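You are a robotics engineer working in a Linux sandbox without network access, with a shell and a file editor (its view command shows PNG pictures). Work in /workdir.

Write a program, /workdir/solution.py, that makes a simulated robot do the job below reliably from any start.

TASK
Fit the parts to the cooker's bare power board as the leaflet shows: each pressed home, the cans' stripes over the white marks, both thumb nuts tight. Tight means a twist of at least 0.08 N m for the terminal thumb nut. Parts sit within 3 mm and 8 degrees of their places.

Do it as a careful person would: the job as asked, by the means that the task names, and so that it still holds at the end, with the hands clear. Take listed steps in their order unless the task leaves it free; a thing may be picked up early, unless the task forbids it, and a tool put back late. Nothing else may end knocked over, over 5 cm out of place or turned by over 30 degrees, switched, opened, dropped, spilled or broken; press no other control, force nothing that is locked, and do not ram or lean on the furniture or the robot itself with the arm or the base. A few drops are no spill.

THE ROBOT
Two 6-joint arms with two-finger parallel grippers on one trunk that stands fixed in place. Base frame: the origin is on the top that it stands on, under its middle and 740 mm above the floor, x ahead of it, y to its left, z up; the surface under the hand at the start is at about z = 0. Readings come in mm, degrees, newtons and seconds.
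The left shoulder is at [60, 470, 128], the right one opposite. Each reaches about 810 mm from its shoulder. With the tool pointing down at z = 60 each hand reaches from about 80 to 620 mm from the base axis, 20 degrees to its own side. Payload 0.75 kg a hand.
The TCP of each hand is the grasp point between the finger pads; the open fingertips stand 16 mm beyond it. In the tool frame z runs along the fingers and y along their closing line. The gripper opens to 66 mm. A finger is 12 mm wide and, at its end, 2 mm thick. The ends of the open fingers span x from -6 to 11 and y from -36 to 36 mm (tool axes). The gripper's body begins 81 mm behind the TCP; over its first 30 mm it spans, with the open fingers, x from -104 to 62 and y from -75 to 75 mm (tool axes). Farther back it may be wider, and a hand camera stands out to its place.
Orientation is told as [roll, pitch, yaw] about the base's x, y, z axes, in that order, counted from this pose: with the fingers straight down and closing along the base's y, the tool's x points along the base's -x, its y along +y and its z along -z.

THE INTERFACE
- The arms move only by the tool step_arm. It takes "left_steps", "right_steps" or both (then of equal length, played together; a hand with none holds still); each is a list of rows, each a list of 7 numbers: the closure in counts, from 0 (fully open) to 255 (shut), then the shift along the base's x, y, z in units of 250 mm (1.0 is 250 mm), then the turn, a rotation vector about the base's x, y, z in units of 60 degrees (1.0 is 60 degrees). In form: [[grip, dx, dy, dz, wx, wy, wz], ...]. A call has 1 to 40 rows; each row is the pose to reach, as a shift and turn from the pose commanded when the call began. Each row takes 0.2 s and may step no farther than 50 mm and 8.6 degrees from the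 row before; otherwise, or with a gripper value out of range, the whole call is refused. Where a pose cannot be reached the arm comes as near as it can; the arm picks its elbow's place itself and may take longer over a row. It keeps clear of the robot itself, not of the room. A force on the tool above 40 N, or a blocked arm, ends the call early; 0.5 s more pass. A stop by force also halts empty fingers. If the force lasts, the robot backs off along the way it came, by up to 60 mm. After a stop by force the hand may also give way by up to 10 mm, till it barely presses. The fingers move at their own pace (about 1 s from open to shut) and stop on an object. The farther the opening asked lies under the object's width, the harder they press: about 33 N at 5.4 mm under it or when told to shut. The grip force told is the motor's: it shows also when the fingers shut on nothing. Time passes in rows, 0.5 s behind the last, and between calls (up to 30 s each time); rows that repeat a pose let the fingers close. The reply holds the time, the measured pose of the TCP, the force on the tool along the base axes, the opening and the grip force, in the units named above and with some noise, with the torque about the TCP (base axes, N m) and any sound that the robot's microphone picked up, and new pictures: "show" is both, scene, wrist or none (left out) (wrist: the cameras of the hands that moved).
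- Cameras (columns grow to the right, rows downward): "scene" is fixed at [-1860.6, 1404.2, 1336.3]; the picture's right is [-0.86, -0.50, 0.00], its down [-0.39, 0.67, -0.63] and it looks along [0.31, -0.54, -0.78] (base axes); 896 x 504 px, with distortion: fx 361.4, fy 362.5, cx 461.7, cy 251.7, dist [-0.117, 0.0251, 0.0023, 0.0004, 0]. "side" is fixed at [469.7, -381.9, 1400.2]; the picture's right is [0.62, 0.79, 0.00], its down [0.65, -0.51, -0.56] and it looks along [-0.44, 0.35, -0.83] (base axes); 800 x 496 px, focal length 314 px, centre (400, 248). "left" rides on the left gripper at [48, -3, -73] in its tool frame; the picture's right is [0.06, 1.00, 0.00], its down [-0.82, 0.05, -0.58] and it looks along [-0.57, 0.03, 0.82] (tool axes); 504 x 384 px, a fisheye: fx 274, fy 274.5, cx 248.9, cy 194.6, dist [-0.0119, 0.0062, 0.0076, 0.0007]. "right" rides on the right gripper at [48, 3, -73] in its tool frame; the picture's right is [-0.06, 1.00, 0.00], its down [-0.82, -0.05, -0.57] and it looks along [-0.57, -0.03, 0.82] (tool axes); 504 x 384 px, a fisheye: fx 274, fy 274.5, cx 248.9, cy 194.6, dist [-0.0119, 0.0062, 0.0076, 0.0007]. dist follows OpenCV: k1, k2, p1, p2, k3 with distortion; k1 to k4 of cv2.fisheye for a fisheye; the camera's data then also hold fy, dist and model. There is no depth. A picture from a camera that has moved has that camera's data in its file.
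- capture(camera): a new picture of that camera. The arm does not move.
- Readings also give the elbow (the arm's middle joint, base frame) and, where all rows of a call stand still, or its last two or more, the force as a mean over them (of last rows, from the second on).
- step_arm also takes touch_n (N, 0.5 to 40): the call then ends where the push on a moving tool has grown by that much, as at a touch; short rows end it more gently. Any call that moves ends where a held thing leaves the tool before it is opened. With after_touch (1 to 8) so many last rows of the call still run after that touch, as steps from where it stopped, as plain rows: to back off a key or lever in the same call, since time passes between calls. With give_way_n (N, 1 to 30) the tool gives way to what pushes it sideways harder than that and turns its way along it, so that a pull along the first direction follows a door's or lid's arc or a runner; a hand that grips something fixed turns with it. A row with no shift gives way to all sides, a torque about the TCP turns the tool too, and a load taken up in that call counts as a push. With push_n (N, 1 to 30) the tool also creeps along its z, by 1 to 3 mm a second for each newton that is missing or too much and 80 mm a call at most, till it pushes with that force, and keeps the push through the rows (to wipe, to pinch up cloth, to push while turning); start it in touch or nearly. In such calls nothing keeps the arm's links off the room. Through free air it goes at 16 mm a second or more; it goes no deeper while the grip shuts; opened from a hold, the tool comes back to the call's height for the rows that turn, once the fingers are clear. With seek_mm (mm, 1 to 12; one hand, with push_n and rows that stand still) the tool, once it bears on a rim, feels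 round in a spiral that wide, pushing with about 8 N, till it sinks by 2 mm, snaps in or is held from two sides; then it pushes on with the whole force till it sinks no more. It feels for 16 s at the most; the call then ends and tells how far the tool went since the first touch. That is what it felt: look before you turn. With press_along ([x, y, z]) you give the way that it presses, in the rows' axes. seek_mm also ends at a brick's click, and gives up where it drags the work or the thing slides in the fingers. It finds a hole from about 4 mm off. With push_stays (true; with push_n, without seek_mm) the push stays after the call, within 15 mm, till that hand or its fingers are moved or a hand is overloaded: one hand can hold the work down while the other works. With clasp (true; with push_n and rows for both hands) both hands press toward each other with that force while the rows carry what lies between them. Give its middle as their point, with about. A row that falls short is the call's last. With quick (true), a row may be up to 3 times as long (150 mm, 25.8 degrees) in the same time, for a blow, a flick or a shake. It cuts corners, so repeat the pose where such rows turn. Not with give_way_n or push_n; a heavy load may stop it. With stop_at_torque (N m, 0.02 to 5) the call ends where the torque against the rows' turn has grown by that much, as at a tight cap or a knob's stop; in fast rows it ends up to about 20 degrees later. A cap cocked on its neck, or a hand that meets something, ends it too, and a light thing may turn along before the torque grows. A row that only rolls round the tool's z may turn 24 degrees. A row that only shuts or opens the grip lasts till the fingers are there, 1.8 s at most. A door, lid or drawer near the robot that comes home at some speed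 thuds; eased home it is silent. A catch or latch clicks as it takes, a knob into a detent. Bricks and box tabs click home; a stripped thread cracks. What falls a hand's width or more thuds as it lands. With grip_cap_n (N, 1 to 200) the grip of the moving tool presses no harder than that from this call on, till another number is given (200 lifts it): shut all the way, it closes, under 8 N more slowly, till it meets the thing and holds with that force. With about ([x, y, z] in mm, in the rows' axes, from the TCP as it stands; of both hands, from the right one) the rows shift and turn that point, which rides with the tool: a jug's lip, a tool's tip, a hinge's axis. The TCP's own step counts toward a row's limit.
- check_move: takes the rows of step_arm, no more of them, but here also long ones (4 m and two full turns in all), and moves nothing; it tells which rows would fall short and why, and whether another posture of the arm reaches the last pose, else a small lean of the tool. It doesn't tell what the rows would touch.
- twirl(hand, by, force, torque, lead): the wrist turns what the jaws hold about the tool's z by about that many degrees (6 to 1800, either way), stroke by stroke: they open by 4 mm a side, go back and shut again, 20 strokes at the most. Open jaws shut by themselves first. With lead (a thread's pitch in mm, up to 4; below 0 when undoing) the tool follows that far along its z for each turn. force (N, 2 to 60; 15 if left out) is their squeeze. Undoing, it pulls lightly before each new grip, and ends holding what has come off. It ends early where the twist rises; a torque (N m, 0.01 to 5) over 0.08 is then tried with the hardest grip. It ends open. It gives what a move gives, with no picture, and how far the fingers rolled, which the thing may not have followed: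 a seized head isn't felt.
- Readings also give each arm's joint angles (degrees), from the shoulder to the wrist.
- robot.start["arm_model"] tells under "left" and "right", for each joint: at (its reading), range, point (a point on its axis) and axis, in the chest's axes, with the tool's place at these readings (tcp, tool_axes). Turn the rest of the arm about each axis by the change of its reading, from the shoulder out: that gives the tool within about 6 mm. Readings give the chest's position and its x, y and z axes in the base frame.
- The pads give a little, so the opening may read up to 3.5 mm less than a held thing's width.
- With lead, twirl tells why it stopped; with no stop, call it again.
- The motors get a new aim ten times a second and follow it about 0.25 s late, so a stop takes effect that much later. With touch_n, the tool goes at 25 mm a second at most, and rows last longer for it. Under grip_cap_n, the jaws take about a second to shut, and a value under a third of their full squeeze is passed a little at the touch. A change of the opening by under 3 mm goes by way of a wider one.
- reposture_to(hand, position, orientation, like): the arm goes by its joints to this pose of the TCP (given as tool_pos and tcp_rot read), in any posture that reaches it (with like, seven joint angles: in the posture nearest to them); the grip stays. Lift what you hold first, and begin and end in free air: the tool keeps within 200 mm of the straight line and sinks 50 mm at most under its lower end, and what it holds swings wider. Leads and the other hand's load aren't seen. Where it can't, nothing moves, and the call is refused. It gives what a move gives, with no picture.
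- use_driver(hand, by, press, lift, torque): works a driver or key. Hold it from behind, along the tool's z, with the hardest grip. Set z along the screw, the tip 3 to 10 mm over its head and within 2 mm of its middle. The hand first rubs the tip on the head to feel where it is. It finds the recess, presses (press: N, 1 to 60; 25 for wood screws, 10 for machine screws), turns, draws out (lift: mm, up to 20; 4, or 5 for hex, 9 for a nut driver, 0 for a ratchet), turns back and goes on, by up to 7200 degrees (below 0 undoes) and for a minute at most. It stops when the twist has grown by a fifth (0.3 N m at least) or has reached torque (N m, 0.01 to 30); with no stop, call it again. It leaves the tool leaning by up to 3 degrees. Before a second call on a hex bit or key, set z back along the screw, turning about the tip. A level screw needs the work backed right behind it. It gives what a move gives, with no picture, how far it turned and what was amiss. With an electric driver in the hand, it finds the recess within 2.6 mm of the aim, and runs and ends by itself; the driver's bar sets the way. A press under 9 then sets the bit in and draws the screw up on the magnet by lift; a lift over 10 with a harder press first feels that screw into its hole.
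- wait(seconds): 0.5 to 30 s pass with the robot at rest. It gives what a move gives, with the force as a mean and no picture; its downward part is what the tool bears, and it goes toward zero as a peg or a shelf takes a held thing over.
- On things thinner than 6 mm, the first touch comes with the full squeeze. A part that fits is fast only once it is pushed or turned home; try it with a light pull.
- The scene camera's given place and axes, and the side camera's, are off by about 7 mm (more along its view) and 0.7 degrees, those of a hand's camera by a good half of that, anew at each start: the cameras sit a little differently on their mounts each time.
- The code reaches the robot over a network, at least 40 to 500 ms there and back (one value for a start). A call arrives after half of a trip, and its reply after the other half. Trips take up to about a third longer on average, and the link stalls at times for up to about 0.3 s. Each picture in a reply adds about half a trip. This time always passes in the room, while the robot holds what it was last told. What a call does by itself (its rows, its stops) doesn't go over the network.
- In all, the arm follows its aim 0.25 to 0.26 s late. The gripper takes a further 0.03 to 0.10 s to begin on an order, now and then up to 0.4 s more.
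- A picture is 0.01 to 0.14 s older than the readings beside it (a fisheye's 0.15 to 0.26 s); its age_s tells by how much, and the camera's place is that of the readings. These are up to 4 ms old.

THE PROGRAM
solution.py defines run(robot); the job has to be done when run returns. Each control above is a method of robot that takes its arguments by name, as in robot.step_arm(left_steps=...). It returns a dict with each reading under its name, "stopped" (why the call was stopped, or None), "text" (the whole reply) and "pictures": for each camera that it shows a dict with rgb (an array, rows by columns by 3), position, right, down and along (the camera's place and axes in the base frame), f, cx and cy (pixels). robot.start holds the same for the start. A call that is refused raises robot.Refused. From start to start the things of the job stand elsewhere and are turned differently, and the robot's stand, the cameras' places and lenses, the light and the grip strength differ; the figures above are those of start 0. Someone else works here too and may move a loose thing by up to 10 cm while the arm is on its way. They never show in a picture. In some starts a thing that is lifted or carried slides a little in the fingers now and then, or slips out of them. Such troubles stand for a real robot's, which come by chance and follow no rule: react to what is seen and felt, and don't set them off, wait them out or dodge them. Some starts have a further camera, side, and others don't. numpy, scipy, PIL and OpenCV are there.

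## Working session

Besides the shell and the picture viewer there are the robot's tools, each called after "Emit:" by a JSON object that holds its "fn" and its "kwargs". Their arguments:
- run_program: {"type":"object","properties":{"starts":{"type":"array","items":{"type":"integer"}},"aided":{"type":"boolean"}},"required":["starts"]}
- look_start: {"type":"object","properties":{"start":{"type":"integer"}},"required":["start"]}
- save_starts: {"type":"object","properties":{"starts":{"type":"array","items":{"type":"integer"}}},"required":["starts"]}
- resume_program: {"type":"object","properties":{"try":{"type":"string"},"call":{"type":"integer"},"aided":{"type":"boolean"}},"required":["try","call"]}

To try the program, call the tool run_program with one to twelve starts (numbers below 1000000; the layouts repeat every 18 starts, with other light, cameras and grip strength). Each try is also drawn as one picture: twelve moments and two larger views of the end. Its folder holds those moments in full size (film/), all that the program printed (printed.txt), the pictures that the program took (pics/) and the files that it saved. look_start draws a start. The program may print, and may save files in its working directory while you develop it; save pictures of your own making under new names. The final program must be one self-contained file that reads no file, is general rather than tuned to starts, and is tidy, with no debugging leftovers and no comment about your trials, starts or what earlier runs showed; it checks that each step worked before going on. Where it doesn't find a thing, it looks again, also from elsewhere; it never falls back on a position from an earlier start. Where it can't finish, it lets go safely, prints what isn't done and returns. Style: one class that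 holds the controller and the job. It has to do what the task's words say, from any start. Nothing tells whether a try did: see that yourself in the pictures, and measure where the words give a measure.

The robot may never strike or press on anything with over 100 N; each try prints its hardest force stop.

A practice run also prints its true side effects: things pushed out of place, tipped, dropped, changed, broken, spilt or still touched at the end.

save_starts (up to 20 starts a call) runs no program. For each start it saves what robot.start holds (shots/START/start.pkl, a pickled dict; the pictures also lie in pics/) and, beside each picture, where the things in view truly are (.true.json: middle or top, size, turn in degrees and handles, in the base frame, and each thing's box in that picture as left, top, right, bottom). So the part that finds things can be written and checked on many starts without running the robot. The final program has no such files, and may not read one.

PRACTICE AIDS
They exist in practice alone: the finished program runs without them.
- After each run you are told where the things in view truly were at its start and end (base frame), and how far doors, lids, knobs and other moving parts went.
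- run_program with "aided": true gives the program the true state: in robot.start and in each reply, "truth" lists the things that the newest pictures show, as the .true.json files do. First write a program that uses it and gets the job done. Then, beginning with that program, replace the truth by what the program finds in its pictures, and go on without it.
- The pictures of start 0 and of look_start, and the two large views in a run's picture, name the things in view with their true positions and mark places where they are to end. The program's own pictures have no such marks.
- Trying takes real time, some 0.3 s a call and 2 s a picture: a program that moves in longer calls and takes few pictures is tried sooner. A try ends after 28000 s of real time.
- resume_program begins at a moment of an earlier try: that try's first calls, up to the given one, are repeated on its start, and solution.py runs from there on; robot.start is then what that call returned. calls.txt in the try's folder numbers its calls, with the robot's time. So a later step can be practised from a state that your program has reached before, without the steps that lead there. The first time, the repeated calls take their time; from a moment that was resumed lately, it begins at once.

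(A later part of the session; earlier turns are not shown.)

```bash
cd /workdir/src; cat 60_handling.py
```

```text
    # ---- holding parts

    def take(self, arm, part, grasp):
        """Closes the fingers on a part that lies between them."""
        off = inverse(part.pose @ grasp.pose) @ self.tool(arm)
        opening = self.set_opening(arm, 0)
        self.note('take', part, off=off[:3, 3], opening=opening, width=grasp.width)
        if not max(grasp.width - 4, 1.5) < opening < grasp.width + 1:
            return False
        if part.holder:
            part.holder.held = None
        arm.held, part.holder, part.width, part.faintest = part, arm, grasp.width, STILL_THERE
        part.in_hand = inverse(grasp.pose @ shift(off[X, 3], 0, off[Z, 3]))
        return True

    def let_go(self, arm):
        """Notes that the arm's part is now on its own."""
        part = arm.held
        arm.held, part.holder, part.pose = None, None, self.tool(arm) @ part.in_hand
        return part

    def check_hold(self, arm):
        if arm.held and self.read(arm, 'opening') < 1.5:
            part = self.let_go(arm)
            part.pose[Z, 3] = self.ground(part.pose[None, :3, 3])[0, Z]
            raise RuntimeError(f'the {part.kind.name} left the fingers')

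    def hold_of(self, part):
        """The grasp in which a part is held now, as a set of one."""
        return np.rec.fromrecords([(inverse(part.in_hand), part.width, False, 0)], GRASP)

    def feel(self, part, view, just_taken=True):
        """Corrects how a part lies in the fingers from their own camera, and notes whether it seems to have slid."""
        kind, tool = part.kind, view.pose @ inverse(view.mount)
        T = tool @ part.in_hand
        patches = [patch_of(view, middle_of(kind, T), kind.radius + 20, self.obstacles(view.arm))]
        doubt = (doubt_of((1.2, 1.5, 0.05), 0, patches[0].axes) + doubt_of(0, (0, 0, 8 * kind.striped), T)
                 + doubt_of(0, (1, 3, 2) if just_taken and not kind.faint else (0.5, 1, 1), tool))
        fits = [refine(patches, kind, tool @ slip @ part.in_hand, doubt) for slip in SLIPS]
        scores, shares = np.array([likeness(patches, kind, fit) for fit in fits]).T
        best = np.argmax(np.where((scores > scores[0] + 5 + 0.1 * abs(scores[0])) & (shares > shares[0] + 0.05), scores, -np.inf))
        seen = twisted_pose(patches, kind, fits[best]) if kind.striped and part.in_hand[X, X] < -0.4 else fits[best]
        moved, turned = gap(kind, fits[best], T)
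        self.note('feel', part, seen, [view], T, best=best, score=scores[best], share=shares[best])
        part.slid = moved > 2.2 or turned > 6 + 7 * kind.striped or shares[best] < part.faintest
        part.in_hand, part.faintest = inverse(tool) @ seen, min(0.6 * shares[best], STILL_THERE)

    def close_on(self, arm, part, grasp, opening, doubt, reach=0, **options):
        """Brings the open fingers around a part, by sight, and shuts them."""
        kind, depth = part.kind, depth_of(part.kind, grasp)
        self.set_opening(arm, opening)
        self.go(arm, part.pose @ grasp.pose @ shift(z=-max(32, depth + 12)), show='wrist')
        view = self.view(arm)
        patches = [patch_of(view, middle_of(kind, part.pose), kind.radius + 15, self.obstacles(arm, part))]
        T = shifted_pose(patches, kind, part.pose, grid((reach, reach), 3) @ patches[0].axes.T, doubt)
        share = likeness(patches, kind, T)[1]
        self.note('pregrasp', part, T, [view], part.pose, share=share, opening=opening)
        if share > STILL_THERE:
            part.pose = T
        elif not part.holder:
            raise RuntimeError(f'the {kind.name} is no longer where it was')
        part.share, tool = None, part.pose @ grasp.pose
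        self.creep(arm, tool @ shift(z=-3 - depth), 0.9)
        if self.creep(arm, tool, **options) > 4 or not self.take(arm, part, grasp):
            self.withdraw(arm, opening)
            raise RuntimeError(f'the {arm.name} hand missed the {kind.name}')

    def pick(self, arm, part, grasp):
        slack = np.array([2.5, 4, 5.5, 7])
        room = self.room_to_pick(part, np.array([part.pose @ grasp.pose] * len(slack)), grasp.width + 2 * slack)
        opening = grasp.width + 2 * slack[np.argmax(np.minimum(room, slack) - 4 / slack)]
        self.park(self.other(arm))
        if arm is not self.nearer_arm(middle_of(part.kind, part.pose)):
            patches = self.look_at(part, [], arm)
            part.pose = shifted_pose(patches, part.kind, part.pose, grid((3, 3), 3), doubt_of(3, 1)) if patches else part.pose
        part.failures.append(grasp.pose)
        self.close_on(arm, part, grasp, opening, doubt_of((1.5, 1.5, 1.1), (0.5, 0.5, 2)), touch_n=25)
        tool = part.pose @ grasp.pose
        part.stuck = not (self.rock_loose(arm, part) if part.stuck else self.lift(arm, tool))
        if part.stuck:
            self.slide(arm, tool, pace=8)
            self.let_go(arm)
            self.withdraw(arm, opening)
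            raise RuntimeError(f'the {part.kind.name} sticks fast')
        self.feel(part, self.view(arm))
        part.pressed = False
        part.failures.pop()

    def lift(self, arm, tool):
        """Lifts the hand from a pose.  Tells whether nothing holds it back."""
        for height, lag, options in ((16, 10, dict(pace=5, rest=False)), (45, 6, dict(pace=15, show='wrist'))):
            self.slide(arm, shift(z=height) @ tool, **options)
            if (self.tool(arm) - tool)[Z, 3] < height - lag and self.read(arm, 'wrist_force')[Z] < -14:
                return False
        return True

    def rock_loose(self, arm, part):
        """Levers a part whose pins stick in the foam to and fro over the edge of its foot.  Tells whether it came free."""
        start, foot = self.tool(arm), part.pose[:3, 3]
        lever = (foot - apply(start, [PAD])[0]) * (1, 1, 0)
        way = lever if norm(lever) > 8 else start[:3, Y] * (start[:3, Y] @ (self.nearer_foam(foot) - foot))
        angles = 45 * np.sin(np.linspace(0, 4 * np.pi, 41))
        leans = pose(spin(np.outer(angles, unit(np.cross(EYE[Z], way)))), foot) @ shift(*-foot)
        dips = foot[Z] - apply(leans @ part.pose, part.kind.skins[1].points)[..., Z].min(1)
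        tools, lifts = leans @ start, np.maximum.accumulate(dips) + np.linspace(0, 6, len(leans))
        q, rise = backward(arm, tools), 0
        clear = (within_limits(q) & (abs(q - q[0]).max(1) < 100)
                 & (clearance(shift(z=12) @ tools, hand_shape(part.width), self.obstacles(arm)) > 0))
        for tool, lift in zip(tools[clear], lifts[clear]):
            self.move(arm, [backward(arm, shift(z=min(lift, rise + 11)) @ tool)] * 5, rest=False, pace=6, swing=4)
            rise = apply(self.tool(arm) - tool, [PAD])[0, Z]
            if rise > 18:
                break
        part.sure = False
        return self.lift(arm, shift(z=rise) @ start)

    def withdraw(self, arm, opening):
        """Opens the fingers and draws them back."""
        self.set_opening(arm, opening)
        self.slide(arm, self.tool(arm) @ shift(z=-38), pace=8)

    def set_down(self, arm):
        """Lays the arm's part on a free spot of the mat."""
        part, blocks = arm.held, self.scenery()
        spots = grid((150, 380), 15, 29).reshape(-1, 3) + (300, 0, 0)
        spots = spots[abs(norm(spots - arm.shoulder) - 360) < 140]
        tools = pose(turn(Z, bearing(spots - arm.shoulder)) @ DOWN, spots)
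        tools[:, Z, 3] = max(apply(part.in_hand, part.kind.points)[:, Z].max(), 17)
        room = distances(spots[:, None] + grid((45, 45), 15).reshape(-1, 3), blocks).mean(1)
        room += clearance(shift(z=30) @ tools, self.shape(arm), blocks) + distances(apply(tools, BODY_POINTS), blocks).min(1)
        tool = tools[np.argmax(room - norm(spots - self.board[:3, 3]) / 300)]
        self.park(self.other(arm))
        self.go(arm, shift(z=35) @ tool)
        self.slide(arm, tool, pace=6)
        self.withdraw(arm, self.let_go(arm).width + 10)

    def nudge(self, part):
        """Pushes a fallen part a little way toward free ground with the shut fingertips.  Tells whether it could."""
        arm, blocks = self.nearer_arm(part.pose[:3, 3]), self.scenery(part)
        points, middle = apply(part.pose, part.kind.skins[1].points), middle_of(part.kind, part.pose)
        low, high = points[:, Z].min(), points[:, Z].max()
        around, strokes, costs = [b for b in blocks if b.high[Z] > low + 4], [], []
        for heading in range(0, 360, 20):
            way = turn(Z, heading)[:, X]
            room = min(distances(points + 12 * way, around).min(), 15)
            for z, lean, roll in product(np.linspace(high - 1.5, low + 5.5, 5), (0, 25, -25), (0, 90, 180, 270)):
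                touch = ((middle - points) @ way + (points[:, Z] - z) / 2)[points[:, Z] > z - 1.5].max() + (2 if roll % 180 else 5)
                tips = np.r_[middle[:2], z] + np.outer((-5 - touch, 14 - touch), way)
                strokes.append(pose(turn(Z, heading) @ turn(Y, lean) @ turn(Z, roll) @ DOWN, tips) @ shift(*-TIP))
                costs.append((z - low) / 8 + abs(lean) / 25 + 2 * (roll % 180 == 0) - room if room > 5 else np.inf)
        for tools in np.swapaxes(strokes, 0, 1):
            costs = costs + posture_costs(arm, tools, 30) + tightness(room_to_grip(tools, np.zeros(len(tools)), blocks), -1, 2) / 3
        if part.pose[Z, Z] > 0.9 and low > 8 or np.isinf(costs.min()):
            return False
        start, end = shift(z=-1.5) @ strokes[costs.argmin()]
        self.note('nudge', part, start=apply(start, [TIP])[0], end=apply(end, [TIP])[0], middle=middle, tilt=tilt_of(start), cost=costs.min())
        self.park(self.other(arm))
        self.set_opening(arm, 0)
        self.go(arm, start @ shift(z=-35))
        self.creep(arm, start @ shift(z=-8), 1.2)
        self.slide(arm, start, pace=5)
        self.slide(arm, end, pace=2)
        self.withdraw(arm, 0)
        self.park(arm)
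        part.pose, part.share, part.failures = shift(*(end - start)[:3, 3] / 2) @ part.pose, None, []
        return True

    # ---- from hand to hand

    def examine(self, part, between):
        """Holds a part up to the other hand, which looks at it from around the given pose and learns how it is held."""
        kind, giver, taker = part.kind, part.holder, self.other(part.holder)
        self.park(taker)
        if not any(self.travel(giver, backward(giver, tool)) for tool in self.meetings(giver, between)[:3]):
            raise RuntimeError('the hands found no place to meet')
        self.set_opening(taker, 60)
        T, views = self.tool(giver) @ part.in_hand, []
        pivot = self.tool(giver) @ between @ shift(*PAD)
        for swing in ((28, 0, 0), (-28, 0, 0), (0, 25, 0)):
            turns = pose(spin(np.outer((1, 0.7, 0.4, 0), swing)))
            tools = np.vstack([pivot @ turns @ shift(z=-back) for back in (55, 75, 100)])
            views.append(self.look_from(taker, tools, 8))
        views = [view for view in views if view]
        if not views:
            raise RuntimeError(f'the {taker.name} hand found no view of the {kind.name}')
        patches = [patch_of(view, middle_of(kind, T), kind.radius + 20, self.obstacles(taker, part)) for view in views]
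        part.pose = held_pose(patches, part, self.tool(giver))
        if kind.round and kind.pins and (inverse(T) @ views[-1].pose)[Z, 3] < -70:
            part.pose = twisted_pose(patches, kind, part.pose)
        self.note('examine', part, part.pose, views, T, sure=part.sure, slid=part.slid, sc=np.array(likeness(patches, kind, part.pose)) * (1, 100))
        part.in_hand = between_pads(kind, inverse(self.tool(giver)) @ part.pose, part.in_hand)
        part.sure, part.slid = True, False
        return gap(kind, part.pose, T)

    def show(self, part):
        """Lets the other camera find out how a part lies in the fingers."""
        swings = (-150, 150) * bool(part.kind.round and part.kind.pins) + (-110, 110, -135, 135)
        for swing, roll in product(swings, (90, -90, 0, 180)):
            between = shift(*PAD) @ pose(turn(Y, swing) @ turn(Z, roll)) @ shift(*-PAD)
            if len(self.meetings(part.holder, between)) > 3:
                self.examine(part, between)
                break

    def hand_over(self, part, grasp):
        """Passes a part to the other hand, unless it turns out to lie otherwise than was thought."""
        giver, taker, width = part.holder, self.other(part.holder), part.width
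        moved, turned = self.examine(part, part.in_hand @ grasp.pose)
        if moved < 7 and turned < 12:
            self.close_on(taker, part, grasp, grasp.width + 6, doubt_of(1.2, 0.7), 3)
            self.withdraw(giver, width + 6)
            self.feel(part, self.view(taker))

    # ---- fitting

    def push(self, arm, q, force, level=0, moving=True):
        """Aims at a posture so that, once there, the fingers still press down with a force; held up at a level above it,
        they press harder but not sideways.  Tells how high they stay."""
        rise = jacobian(arm, q, apply(forward(arm, q), [PAD])[0])[Z]
        bending = COMPLIANCE * np.degrees(rise) / 1000
        aim = self.rest_aim(arm, raised(arm, q, level)) - bending * (force + level / (bending @ rise))
        self.play(arm, [aim + friction(arm, q) * SHOULDER * moving] * 3, pace=5)
        return apply(self.tool(arm) - forward(arm, q), [PAD])[0, Z]

    def press(self, part, arm, q, height=0, blocked=np.inf):
        """Presses a part down ever harder from a height until it snaps in, unless it stays blocked.  Tells how high it ends."""
        before = len(self.sounds)
        for force in (-1, 5, 10, 14, 18, 22):
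            last, height = height, self.push(arm, q, force, max(height - 1.5, 0))
            sounds = self.sounds[before:]
            self.note('push', force=force, off=apply(self.tool(arm) - forward(arm, q), [PAD])[0], sounds=sounds, F=self.read(arm, 'wrist_force'))
            if self.stopped or sounds.rfind('snap') > sounds.rfind('pop') or height < -4 or force > 8 and height > max(blocked, last - 1):
                break
        self.push(arm, self.joints(arm), 2, moving=False)
        part.fast |= 'snap' in self.sounds[before:]
        return height

    def hover(self, part, way, trial):
        """Holds a part just over its place, by sight, unless it has slid.  Gives the posture in which it is seated."""
        kind, arm = part.kind, part.holder
        level = 2 if kind.faint else kind.entry - 1.5
        tips = [(x, y, -PIN) for x, y in kind.pins] or [(x * (not kind.round), 0, 0) for x in (-5, 5)]
        for look in range(4):
            view, place = self.view(arm), self.places(part)[way]
            place = shift(z=level) @ self.anchor(view, place[:3, 3]) @ place @ trial
            self.feel(part, view, just_taken=False)
            entering = self.line(arm, self.joints(arm), place @ inverse(part.in_hand))[-1]
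            above = forward(arm, raised(arm, entering, kind.entry + 2.5 - level))
            miss = apply((self.tool(arm) - above) @ part.in_hand, tips)
            self.note('hover', miss=miss.mean(0))
            if part.slid or norm(miss * (1, 1, 0.3)).max() < 0.55 + 0.2 * look:
                break
            self.creep(arm, above, 0.4)
        return raised(arm, steered(arm, self.joints(arm), apply(part.in_hand, tips), apply(place, tips)), -level)

    def insert(self, part):
        """Tries once to put a part into its place.  Tells whether it went in; if not, it is still in the fingers."""
        kind, arm = part.kind, part.holder
        way = self.fitting_costs(arm, part, self.hold_of(part)).argmin()
        place = self.places(part)[way]
        trials = [(x, y, yaw) for x, y, yaw in TRIALS if not yaw or kind.round and kind.pins
                  and within_limits(backward(arm, place @ pose(turn(Z, yaw)) @ inverse(part.in_hand)))]
        x, y, yaw = trials[part.misses % len(trials)]
        # The heat sink comes down a little way off the parts that it is to stand against.
        lee = EYE[Y] * (kind.name == 'heat sink')
        aside = turn(Z, bearing(part.in_hand[Y]) - 90) @ (x, y, 0) + 0.6 * lee
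        self.park(self.other(arm))
        self.go(arm, place @ pose(turn(Z, yaw), 3 * lee + (0, 0, 36)) @ inverse(part.in_hand), show='wrist')
        seated = self.hover(part, way, pose(turn(Z, yaw), aside))
        if not part.slid:
            if kind.name == 'nut':
                short = kind.entry - 3 - self.push(arm, raised(arm, seated, 3), 1)
                self.note('nut', short=short, off=apply(self.tool(arm) - forward(arm, seated), [PAD])[0])
                self.relax(arm)
            else:
                height = PIN - 2.5 + self.push(arm, raised(arm, seated, PIN - 2.5), 0) if kind.pins else 0
                short = kind.entry - self.press(part, arm, seated, height, kind.entry - 2.3)
            if part.fast or (0.7 if kind.name == 'nut' else 3.8) < short < kind.entry + 4:
                self.withdraw(arm, self.let_go(arm).width + 3)
                return True
            if kind.pins and not any((x, y, yaw)):
                # The height at which the pins met the board tells how far along the line of sight the part is held.
                sight = part.in_hand[:3, 3] - arm.mount[:3, 3]
                part.in_hand = shift(*sight * np.clip(short, -3, 1) / min(self.tool(arm)[Z, :3] @ sight, -40)) @ part.in_hand
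            part.misses += 1
            part.sure = part.misses < 2 or any(trials[part.misses % len(trials)])
        self.slide(arm, shift(z=25) @ self.tool(arm), pace=8)
        return False

    def press_home(self, part):
        """Presses with the shut fingertips on top of a part that stands in its place."""
        top = self.board @ part.place @ shift(*np.mean(part.kind.pins or [(0, 0)], 0), part.kind.high[Z])
        tools = top @ pose(turn(Z, np.array([60, 90, 120, 240, 270, 300])) @ DOWN) @ shift(*-TIP)
        room = room_to_grip(tools, np.zeros(len(tools)), self.scenery(part))
        costs = np.array([posture_costs(arm, tools, 30) + np.minimum(tightness(room, -9, 3), 9) for arm in self.arms])
        side, best = np.unravel_index(costs.argmin(), costs.shape)
        arm, tool = self.arms[side], tools[best]
        self.park(self.other(arm))
        self.set_opening(arm, 0)
        self.go(arm, shift(z=30) @ tool)
        self.creep(arm, forward(arm, raised(arm, backward(arm, tool), 11)))
        height = self.press(part, arm, backward(arm, tool))
        self.slide(arm, shift(z=35) @ tool, pace=10)
        self.note('pressed home', part, name=part.kind.name, height=height, sounds=self.sounds)
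        part.pressed = True

    def tighten(self, part):
        """Screws down a nut that sits on its stud, stroke by stroke, until three strokes in a row meet the twist asked for."""
        arm, stops = self.nearer_arm(part.pose[:3, 3]), 0

        def about_stud(moved=np.eye(4)):
            spot = apply(moved @ self.board @ part.place, [(0, 0, 4.2)])[0]
            yaws = bearing(spot - arm.shoulder) + np.linspace(84, -84, 12)
            return backward(arm, pose(turn(Z, yaws) @ DOWN, spot) @ shift(-2.5, 0, -TIP[Z]))
        self.park(self.other(arm))
        self.set_opening(arm, 28)
        self.go(arm, shift(z=24) @ forward(arm, about_stud()[0]))
        stroke = about_stud(self.anchor(self.view(arm), part.pose[:3, 3]))
        self.creep(arm, forward(arm, stroke[0]), 0.4)
        for _ in range(22):
            gripped = self.set_opening(arm, 0, grip_cap_n=28 if stops else 20) > 12
            self.move(arm, stroke[1:], rest=False, swing=5.2 if stops else 8, stop_at_torque=TWIST)
            stops = stops + 1 if gripped and 'torque' in str(self.stopped) else 0
            self.note('stroke', q5=self.joints(arm)[5], off=apply(inverse(self.tool(arm)) @ forward(arm, stroke[0]), [(2.5, 0, 12)])[0] - (0, 0, 12), op=self.read(arm, 'opening'), tz=self.read(arm, 'ft_torque')[Z], stops=stops)
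            self.set_opening(arm, 28, grip_cap_n=200)
            if stops == 3 or not gripped:
                break
            self.move(arm, stroke[:1], swing=20, quick=True)
            self.settle(arm, stroke[0])
        self.withdraw(arm, 28)
        part.fast = stops == 3
```

```bash
cd /workdir/src; cat 50_control.py
```

```text
# ------------------------------------------------------------------- the job

ERROR_SPREAD = np.r_[[2.0] * 6, [4.0] * 3, [0.3] * 3, 0.03, 0.03, 0.15, 0.15]
DROOP = np.array([0, 0.17, 0.085, 0.5, 0.3, 0])
COMPLIANCE = np.array([0.2, 0.19, 0.12, 0.8, 0.8, 0.8])
FRICTION = np.array([0.12, 0.42, 0.38, 0.15, 0.13, 0.18])
# Turns of the first three joints that take the hand up, or away from the trunk.
LIFTS = [-np.r_[lift, 0, 0, 0] for lift in ((0, 0, 0), (0, 4, 0), (0, 10, 0), (0, 2, 14), (8, 8, 0), (0, 20, 0), (0, 12, 22), (0, 32, 0))]
TWIST = 0.13
# How pins that miss their holes are tried next: shifted along the line of sight, shifted across it, or turned.
TRIALS = [(0, 0, 0), (0, 0, 0), (0, 0, 0), (1.8, 0, 0), (-1.8, 0, 0), (0, 1.8, 0), (0, -1.8, 0), (0, 0, 14), (0, 0, -14),
          (0, 0, 0), (0, 0, 28), (0, 0, -28), (3.5, 0, 0), (-3.5, 0, 0)]
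SHOULDER, ROLL = np.eye(6)[[1, 5]]


def true_joints(arm, q, errors):
    """Where the joints are when they read q: offsets, and sag under the arm's weight."""
    return q + errors[:6] + weight_torques(arm, q) * np.r_[0, errors[12:], 0]


def friction(arm, q):
    """How far each joint trails its command; the shoulder the farther, the more it bears."""
    return FRICTION * (1 + 0.19 * SHOULDER * abs(weight_torques(arm, q)))


def raised(arm, q, height):
    """The posture q with the fingers so much higher, by a turn of the shoulder alone."""
    return q + SHOULDER * height / jacobian(arm, q, apply(forward(arm, q), [PAD])[0])[Z, 1]


def steered(arm, q, points, targets):
    """The posture q changed so that points of the tool meet their targets, by the joints that follow best."""
    for _ in range(3):
        spots = apply(forward(arm, q), points)
        J = np.vstack([jacobian(arm, q, spot)[:3] for spot in spots]) * (1, 1, 0, 0, 1, 1)
        q = q + np.linalg.solve(J.T @ J + 0.02 * np.eye(6), J.T @ (targets - spots).ravel())
    return q


def camera_mount(arm, errors):
    return pose(spin(errors[9:12]) @ arm.mount[:3, :3], arm.mount[:3, 3] + errors[6:9])


class BoardFitter:
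    """Controls the two arms and fits the parts with them."""

    def __init__(self, robot):
        self.robot = robot
        self.reply = robot.start
        self.arms = [self.new_arm('left', 1), self.new_arm('right', -1)]
        self.board = self.ink = self.plank = self.leaflet = None
        self.parts = [Record(kind=kind, place=shift(*place, kind.seat), bounds=(kind.low, kind.high), pose=None, holder=None,
                             share=None, sure=False, slid=False, stuck=False, pressed=False, fast=False, fitted=False,
                             failures=[], misses=0, refits=0)
                      for kind in KINDS.values() for place in kind.places]
        self.sightings = []
        self.sounds, self.stopped = '', None

    def new_arm(self, name, side):
        picture = self.reply['pictures'][name]
        chest = np.round(self.reply['chest position'])
        arm = Record(name=name, side=side, sense=np.array([-side, 1, 1, -side, 1, -side]),
                     shoulder=chest + (60, side * 470, 0), errors=np.zeros(16), aim=None, adrift=True, grip=0, held=None,
                     palette=None, lens=Record(focal=np.array([picture['f'], picture['fy']]), dist=picture['dist'],
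                                 centre=np.array([picture['cx'], picture['cy']])))
        axes = np.array([picture['right'], picture['down'], picture['along']]).T
        arm.mount = pose(spin(spin_vector(self.read_pose(arm)[:3, :3].T @ axes)), (48, -3 * side, -73))
        return arm

    def other(self, arm):
        return self.arms[arm is self.arms[0]]

    # ---- readings

    def read(self, arm, name):
        return np.array(self.reply[f'{arm.name}_{name}'], float)

    def read_joints(self, arm):
        return np.delete(self.read(arm, 'joint angles'), 2)

    def read_pose(self, arm):
        R = Rotation.from_euler('xyz', self.read(arm, 'tcp_rot'), degrees=True).as_matrix()
        return pose(R @ DOWN, self.read(arm, 'tool_pos'))

    def fine_joints(self, arm):
        """The joints' readings, with their rounding undone by the reading of the tool's pose."""
        q, read = self.read_joints(arm), self.read_pose(arm)
        T = forward(arm, q)
        J = jacobian(arm, q, T[:3, 3])
        miss = np.r_[read[:3, 3] - T[:3, 3], spin_vector(read[:3, :3] @ T[:3, :3].T)]
        weight = np.array([0.15, 0.15, 0.15, 1, 1, 1])
        return q + np.linalg.solve(J.T * weight @ J + np.eye(6), J.T * weight @ miss)

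    def joints(self, arm):
        return true_joints(arm, self.fine_joints(arm), arm.errors)

    def tool(self, arm):
        return forward(arm, self.joints(arm))

    # ---- motion

    def call(self, control, **arguments):
        self.reply = getattr(self.robot, control)(**arguments)
        self.sounds += str(self.reply.get('heard') or '')
        return self.reply

    def to_reading(self, arm, q):
        return 2 * q - true_joints(arm, q, arm.errors)

    def resync(self, arm, aim):
        """Commands a posture outright; unless the robot refuses that, the commanded pose is exactly known again."""
        arm.aim, arm.adrift, T = aim, False, forward(arm, aim)
        angles = Rotation.from_matrix(T[:3, :3] @ DOWN).as_euler('xyz', degrees=True)
        try:
            self.call('reposture_to', hand=arm.name, position=T[:3, 3].tolist(), orientation=angles.tolist(),
                      like=np.insert(aim, 2, 0).tolist())
        except self.robot.Refused:
            arm.adrift = True

    def play(self, arm, aims, pace=45, swing=8, show='none', **options):
        """Commands postures in turn, at pace mm and swing degrees a row.  Tells whether the arm went all the way."""
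        path = [arm.aim]
        for aim in aims:
            trial = forward(arm, np.linspace(path[-1], aim, 9))
            stride = norm(np.diff(trial[:, :3, 3], axis=0)).max() / pace
            sweep = norm(spin_vector(trial[1:, :3, :3] @ trial[:-1, :3, :3].swapaxes(1, 2))).max() / swing
            path += list(np.linspace(path[-1], aim, int(8 * max(stride, sweep)) + 2)[1:])
        path = np.array(path[1:])
        while len(path):
            start, poses = forward(arm, arm.aim), forward(arm, path[:40])
            swings = spin_vector(poses[:, :3, :3] @ start[:3, :3].T)
            count = 1 + np.cumprod(norm(np.diff(swings, axis=0)) < max(swing, 8) + 0.5).sum()
            rows = np.c_[np.full(len(poses), arm.grip), (poses[:, :3, 3] - start[:3, 3]) / 250, swings / 60]
            arm.aim, path = path[count - 1], path[count:]
            self.call('step_arm', **{f'{arm.name}_steps': rows[:count].tolist()}, show='none' if len(path) else show, **options)
            self.stopped = self.reply['stopped']
            if self.stopped or 'out of reach' in self.reply['text']:
                for each in self.arms:
                    self.relax(each)
                return False
            self.check_hold(arm)
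        if arm.adrift:
            self.resync(arm, arm.aim)
        return True

    def relax(self, arm):
        """Lets the arm rest where it is."""
        self.resync(arm, self.rest_aim(arm, self.joints(arm)))
        self.check_hold(arm)

    def rest_aim(self, arm, q):
        """The command under which the arm rests at the true posture q, with no friction at work."""
        return self.to_reading(arm, q) - DROOP * weight_torques(arm, q)

    def move(self, arm, path, rest=True, **options):
        """Follows true postures, leading each joint by its friction."""
        path = np.vstack([self.joints(arm), path])
        aims = list(self.rest_aim(arm, path[1:]) + friction(arm, path[1:]) * np.clip(np.diff(path, axis=0) / 0.15, -1, 1))
        return self.play(arm, aims + [aims[-1], aims[-1], self.rest_aim(arm, path[-1])] * rest, **options)

    def settle(self, arm, q, tolerance=0.6):
        """Works the joints through their friction until the fingertips rest where q has them."""
        J = jacobian(arm, q, apply(forward(arm, q), [(0, 0, 22)])[0]) * np.array([1, 1, 0.65, 0.5, 0.5, 0.5])[:, None]
        rest, learnt = self.rest_aim(arm, q), np.zeros((2, 6))
        for attempt in range(8):
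            miss = q - self.joints(arm)
            if norm(J @ miss) < tolerance + 0.12 * attempt:
                return True
            effect = norm(J.T) * abs(miss)
            way, active = (miss > 0).astype(int), effect > 0.45 * effect.max()
            push = rest + active * (np.sign(miss) * friction(arm, q) + learnt[way, range(6)])
            if not self.play(arm, [push, push, push, rest]):
                break
            learnt[way, range(6)] += 0.6 * active * (q - self.joints(arm))
            learnt = np.clip(learnt, -0.5, 0.5)
        return False

    def set_opening(self, arm, opening, **options):
        arm.grip = int(np.clip(round(255 * (1 - opening / 66)), 0, 255))
        self.play(arm, [arm.aim], **options)
        return float(self.read(arm, 'opening'))

    def scenery(self, *ignored):
        """The bench and all that is known to stand on it."""
        base = np.eye(4)
        blocks = [block(base, (-300, -750, -99), (750, 750, 0), 'mat')]
        blocks += [block(base, (-300, y, 0), (750, y + 150, 750)) for y in (-765, 615)]
        blocks += [block(base, (-50, -50, 0), (50, 50, 45)), block(base, (-20, -20, 0), (20, 20, 900))]
        blocks += [block(base, a.shoulder + (-200, -106, -130), a.shoulder + (106, 106, -106)) for a in self.arms]
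        blocks += [block(base, a.shoulder + (-70, -70, -130), a.shoulder + (70, 70, 40)) for a in self.arms]
        if self.board is None:
            return blocks + [block(base, (0, -420, 0), (520, 420, 90)), block(base, (480, -750, 0), (750, 750, 750))]
        if self.leaflet is None:
            return blocks + [block(self.board, (-420, -220, 0), (420, 220, 65)), *back_blocks(self.board, self.board @ shift(y=185), 310)]
        blocks += back_blocks(self.plank, self.leaflet, 212) + plank_blocks(self.plank) + board_blocks(self.board)
        return blocks + [block(part.pose, *part.bounds, *part.kind.paints) for part in self.parts
                         if part.pose is not None and not part.holder and not any(part is other for other in ignored)]

    def obstacles(self, arm, *ignored):
        """What the arm's hand has to keep clear of."""
        other = self.other(arm)
        blocks = self.scenery(*ignored) + hand_blocks(self.tool(other), self.read(other, 'opening'))
        blocks.append(block(links(other, self.joints(other))[2], (0, -25, -25), (FOREARM, 25, 25)))
        if other.held and not any(other.held is part for part in ignored):
            blocks.append(block(self.whereabouts(other.held), *other.held.bounds))
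        return blocks

    def shape(self, arm):
        part = arm.held
        load = apply(part.in_hand, box_points(part.kind.low, part.kind.high, 10)) if part else ()
        return hand_shape(max(self.read(arm, 'opening'), 66 * (1 - arm.grip / 255)), load)

    def route(self, arm, q):
        """Postures that lead to q over whatever is in the way; None if there is no such way."""
        start, shape, blocks = self.joints(arm), self.shape(arm), self.obstacles(arm)
        ends = forward(arm, np.array([start, q]))
        room_at_ends, best = clearance(ends, shape, blocks), (-12, None)
        for lifts in sorted(product(LIFTS, LIFTS), key=lambda lifts: np.abs(lifts).sum()):
            corners = [start, start + lifts[0], q + lifts[1], q]
            path = np.vstack([np.linspace(a, b, 1 + int(abs((b - a) / (2, 2, 2, 4, 4, 8)).max()))
                              for a, b in zip(corners, corners[1:])])
            allowed = within_limits(path, -8)
            if allowed[allowed.argmax():].all():
                tools = forward(arm, path)
                gone = norm(tools[:, None, :3, 3] - ends[:, :3, 3])
                wanted, room = np.minimum(20, (room_at_ends - 2 + gone / 5).min(1)), clearance(tools, shape, blocks)
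                if (room - wanted).min() > best[0] and (room > np.minimum(wanted, 6)).all():
                    best = (room - wanted).min(), [b for a, b in zip(corners, corners[1:]) if (a != b).any()]
                if best[0] > 0:
                    break
        return best[1]

    def travel(self, arm, q, **options):
        """Goes to a posture through free air.  Tells whether it got there."""
        path = self.route(arm, q)
        return path is not None and self.move(arm, np.repeat(path, 2, 0)[:-1], pace=55, swing=13, quick=True, **options)

    def go(self, arm, tool, **options):
        q = backward(arm, tool)
        if not (within_limits(q, -6) and self.travel(arm, q, **options)):
            raise RuntimeError(f'the {arm.name} hand did not get to {tool[:3, 3].round()}')

    def park(self, arm):
        """Takes the hand out of the way; if it is empty, it opens with its next move."""
        q = backward(arm, pose(turn(Z, -10 * arm.side) @ DOWN, arm.shoulder + (275, -50 * arm.side, 80)))
        there = abs(q - self.joints(arm))[:5].max() < 5 or self.travel(arm, np.r_[q[:5], self.joints(arm)[5] / 2])
        if there and not arm.held:
            arm.grip = 0

    def slide(self, arm, tool, **options):
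        """Moves the tool in a straight line."""
        return self.move(arm, self.line(arm, self.joints(arm), tool), **options)

    def creep(self, arm, tool, tolerance=0.6, **options):
        """Moves the tool slowly and exactly to a pose close by.  Tells how far off it stays."""
        path = self.line(arm, self.joints(arm), tool)
        if self.move(arm, path, pace=7, **options):
            self.settle(arm, path[-1], tolerance)
        return norm(apply(self.tool(arm), [PAD]) - apply(tool, [PAD]))[0]

    def line(self, arm, q, tool):
        """Postures along a straight line from the posture q to a tool pose, as far as the arm reaches."""
        start = forward(arm, q)
        way, swing = tool[:3, 3] - start[:3, 3], spin_vector(tool[:3, :3] @ start[:3, :3].T)
        shares = np.linspace(0, 1, 2 + int(norm(way) / 15))[:, None]
        path = backward(arm, pose(spin(swing * shares) @ start[:3, :3], start[:3, 3] + way * shares))
        count = np.cumprod(within_limits(path[1:], -6) & (abs(np.diff(path, axis=0)).max(1) < 30)).sum()
        return path[1:1 + count] if count else q[None]

    # ---- seeing

    def viewpoints(self, arm, R, target, distance, ahead=15, aside=0):
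        """Tool poses, turned as R, from which the camera has a target so many degrees off the fingers' line."""
        ray = (turn(Y, -ahead) @ turn(X, aside))[:, Z]
        return pose(R, target - R @ (ray * distance + arm.mount[:3, 3]))

    def look_from(self, arm, tools, room=12):
        """Takes a picture from the first of some tool poses that the arm can take."""
        q = backward(arm, tools)
        good = within_limits(q) & (clearance(tools, self.shape(arm), self.obstacles(arm)) > room)
        if good.any() and self.travel(arm, q[good.argmax()], show='wrist'):
            return self.view(arm)
        return None

    def calibrate(self, arm):
        """Looks at the board from many sides, to learn where it and the arm truly are."""
        self.park(self.other(arm))
        for x, y in ((260, 0), (200, 60), (320, -60), (320, 60), (200, -60), (260, 140), (260, -140), (380, 0)):
            spot = np.array([x, y, BOARD_Z]) if self.board is None else apply(self.board, [(-y, x - 260, BOARD_Z)])[0]
            view = self.look_from(arm, self.viewpoints(arm, turn(X, -arm.side * np.arange(10, 50, 10)) @ DOWN, spot, 220))
            if view and self.sight_board(view):
                break
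        else:
            raise RuntimeError('the board was not found')
        for roll, pitch, lean in ((30, -10, 15), (0, 0, -10), (-70, -10, 20), (-125, -20, -5), (-40, -35, -20),
                                  (40, -35, 25), (130, -15, -10), (80, 12, -25), (20, 5, 25), (-50, 5, -25), (-110, 0, 0)):
            spot = apply(self.board, [(-15 * arm.side, -5, BOARD_Z)])[0]
            R = (turn(Z, bearing(spot - arm.shoulder)) @ turn(Y, pitch - np.arange(0, 30, 5))
                 @ turn(X, lean * arm.side) @ turn(Z, roll * arm.side) @ DOWN)
            view = self.look_from(arm, np.vstack([self.viewpoints(arm, R, spot, d) for d in (150, 170, 190, 220)]), 25)
            if view:
                self.sight_board(view)
        if sum(s.arm is arm for s in self.sightings) < 7:
            raise RuntimeError(f'the {arm.name} camera does not make out the board')

    def view(self, arm):
        """The picture that the arm's camera shows now."""
        if arm.name not in self.reply['pictures']:
            self.play(arm, [arm.aim], show='wrist')
        view = Record(arm=arm, rgb=self.reply['pictures'][arm.name]['rgb'], lens=arm.lens, q=self.fine_joints(arm),
                      mount=camera_mount(arm, arm.errors))
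        view.pose = self.tool(arm) @ view.mount
        view.free = free_pixels(view, self.read(arm, 'opening') + 2.5 * bool(arm.held))
        return view

    def sight_board(self, view):
        """Finds the board's marks in a picture and improves the calibration by them."""
        if self.board is None:
            ahead = on_level(view, view.lens.centre * (1, 0.55), BOARD_Z) * (1, 1, 0)
            guesses = board_guesses(view, pose(turn(Z, -90), ahead), 110, 30)
        elif sum(s.arm is view.arm for s in self.sightings) < 4:
            guesses = board_guesses(view, self.board, 70, 14)
        else:
            guesses = [self.board]
        marks, pixels, board = max((find_landmarks(view, T, (5, 3, 1.5)) for T in guesses), key=lambda m: len(m[0]))
        if len(marks) < (10 if len(guesses) > 1 else 7):
            return False
        if self.board is None:
            self.board = board
        self.sightings.append(Record(arm=view.arm, view=view, marks=marks, pixels=pixels, board=board))
        self.adjust()
        return True

    def adjust(self):
        """Fits the board's pose and both arms' errors to all sightings of the marks."""
        groups = []
        for arm in self.arms:
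            own = [s for s in self.sightings if s.arm is arm]
            groups.append(own and Record(
                q=np.array([s.view.q for s in own]), index=np.repeat(range(len(own)), [len(s.marks) for s in own]),
                marks=np.vstack([s.marks for s in own]), pixels=np.vstack([s.pixels for s in own])))

        def misfit(x):
            board, errors = pose(turn(Z, x[3]), x[:3]), x[4:].reshape(2, -1)
            terms = [x[:4] / (1e3, 1e3, 0.5, 1e3), (errors / ERROR_SPREAD).ravel()]
            for arm, group, error in zip(self.arms, groups, errors):
                if group:
                    cameras = forward(arm, true_joints(arm, group.q, error)) @ camera_mount(arm, error)
                    points = apply((inverse(cameras) @ board)[group.index], group.marks[:, None])[:, 0]
                    terms.append((to_pixels(arm.lens, points) - group.pixels).ravel() / 0.5)
            return np.concatenate(terms)

        x = np.r_[self.board[:3, 3], bearing(self.board[:, X]), self.arms[0].errors, self.arms[1].errors]
        x = least_squares(misfit, x, 4)
        self.board = pose(turn(Z, x[3]), x[:3])
        self.arms[0].errors, self.arms[1].errors = x[4:].reshape(2, -1)

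    def anchor(self, view, point):
        """How the board lies off its known pose in a picture, near a point.  A true move is taken into that pose."""
        focus = np.r_[point[:2], self.board[Z, 3] + BOARD_Z]
        hidden = board_blocks(self.board)[2:] + [block(self.whereabouts(part), *part.bounds) for part in self.parts
                                                 if part.holder or self.on_board(part.pose)]
        board, match, area = align_board(view, self.board, self.ink, hidden, focus)
        for reach, swing in ((30, 8), (110, 30)):
            if match < 0.6 and area > 3000:
                guess = board_guesses(view, self.board, reach, swing, (1,), self.ink, hidden)[0]
                board, match, seen = align_board(view, guess, self.ink, hidden, focus)
                match *= seen > 1500
        moved = board @ inverse(self.board) if match >= 0.6 else np.eye(4)
        way, yaw = apply(moved, [focus])[0] - focus, bearing(moved[:, X])
        moved = pose(turn(Z, yaw), focus + way) @ shift(*-focus)
        self.note('anchor', match=match, area=int(area), way=way, yaw=yaw)
        if norm(way[:2]) < 3 and abs(yaw) < 1:
            return moved
        for part in self.parts:
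            if self.on_board(part.pose):
                part.pose = shift(z=-way[Z]) @ moved @ part.pose
        self.board = shift(z=-way[Z]) @ moved @ self.board
        return shift(z=way[Z])

    def on_board(self, T):
        return T is not None and (abs((inverse(self.board) @ T)[:2, 3]) < PRINT_HALF).all()

    def whereabouts(self, part):
        return self.tool(part.holder) @ part.in_hand if part.holder else part.pose

    def survey_views(self, arm, variant=0):
        """Pictures of the arm's half of the bench."""
        self.park(self.other(arm))
        views, spots = [], [(90, 290), (90, 110), (260, 90), (420, 90), (270, 260), (430, 280), (440, 450), (280, 450)]
        for x, y in [(-50, 130), (-50, 280)] * bool(variant) + spots:
            spot = (x, y * arm.side, 10) + turn(Z, 140 * variant)[:, X] * 35 * bool(variant)
            R = turn(Z, bearing(spot - arm.shoulder)) @ turn(Y, np.arange(15, -50, -8)) @ DOWN
            views.append(self.look_from(arm, self.viewpoints(arm, R, spot, 240)))
        return [view for view in views if view]

    def close_views(self, arm, target, radius, ignore=None, azimuths=(-60, 180, 60), slant=30):
        """Pictures of a spot from several sides."""
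        self.park(self.other(arm))
        heading, blocks = bearing(target - arm.shoulder), self.obstacles(arm)
        if any(part.pose is None for part in self.parts):
            blocks.append(block(np.eye(4), (0, -600, 0), (600, 600, 38)))
        pitch, lean, roll = np.array(list(product((40, 25, 10, -5, -20, -35, -50), (-25, 0, 25), (-60, 0, 60)))).T
        R = turn(Z, heading) @ turn(Y, pitch) @ turn(X, lean) @ turn(Z, roll) @ DOWN
        framings = [(16, 0)] + [(10, -28), (10, 28), (28, 0)] * bool(radius < 30)
        tools = np.vstack([self.viewpoints(arm, R, target, distance + 1.3 * radius, *framing)
                           for framing in framings for distance in (100, 130, 180)])
        q = backward(arm, tools)
        q, tools = q[within_limits(q, 3)], tools[within_limits(q, 3)]
        room = clearance(tools, self.shape(arm), blocks)
        good = room > 12
        q, room, sight = q[good], room[good], apply(tools[good], [arm.mount[:3, 3]])[:, 0] - target
        ray = target + unit(sight)[:, None] * np.arange(radius + 4, 100, 5)[:, None]
        hidden = np.maximum(10 - distances(ray, self.obstacles(arm, ignore)).min(1), 0)
        views = []
        for azimuth in azimuths if good.any() else ():
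            wanted = (turn(Z, heading + azimuth) @ turn(Y, slant))[:, Z]
            cost = (60 * norm(unit(sight) - wanted) + norm(sight) / 6 + 2 * hidden + np.maximum(22 - room, 0)
                    + abs(q - self.joints(arm)).max(1) / 12)
            if self.travel(arm, q[cost.argmin()], show='wrist'):
                views.append(self.view(arm))
        for view in views if self.on_board(shift(*target)) else ():
            view.pose = inverse(self.anchor(view, target)) @ view.pose
        return views
```

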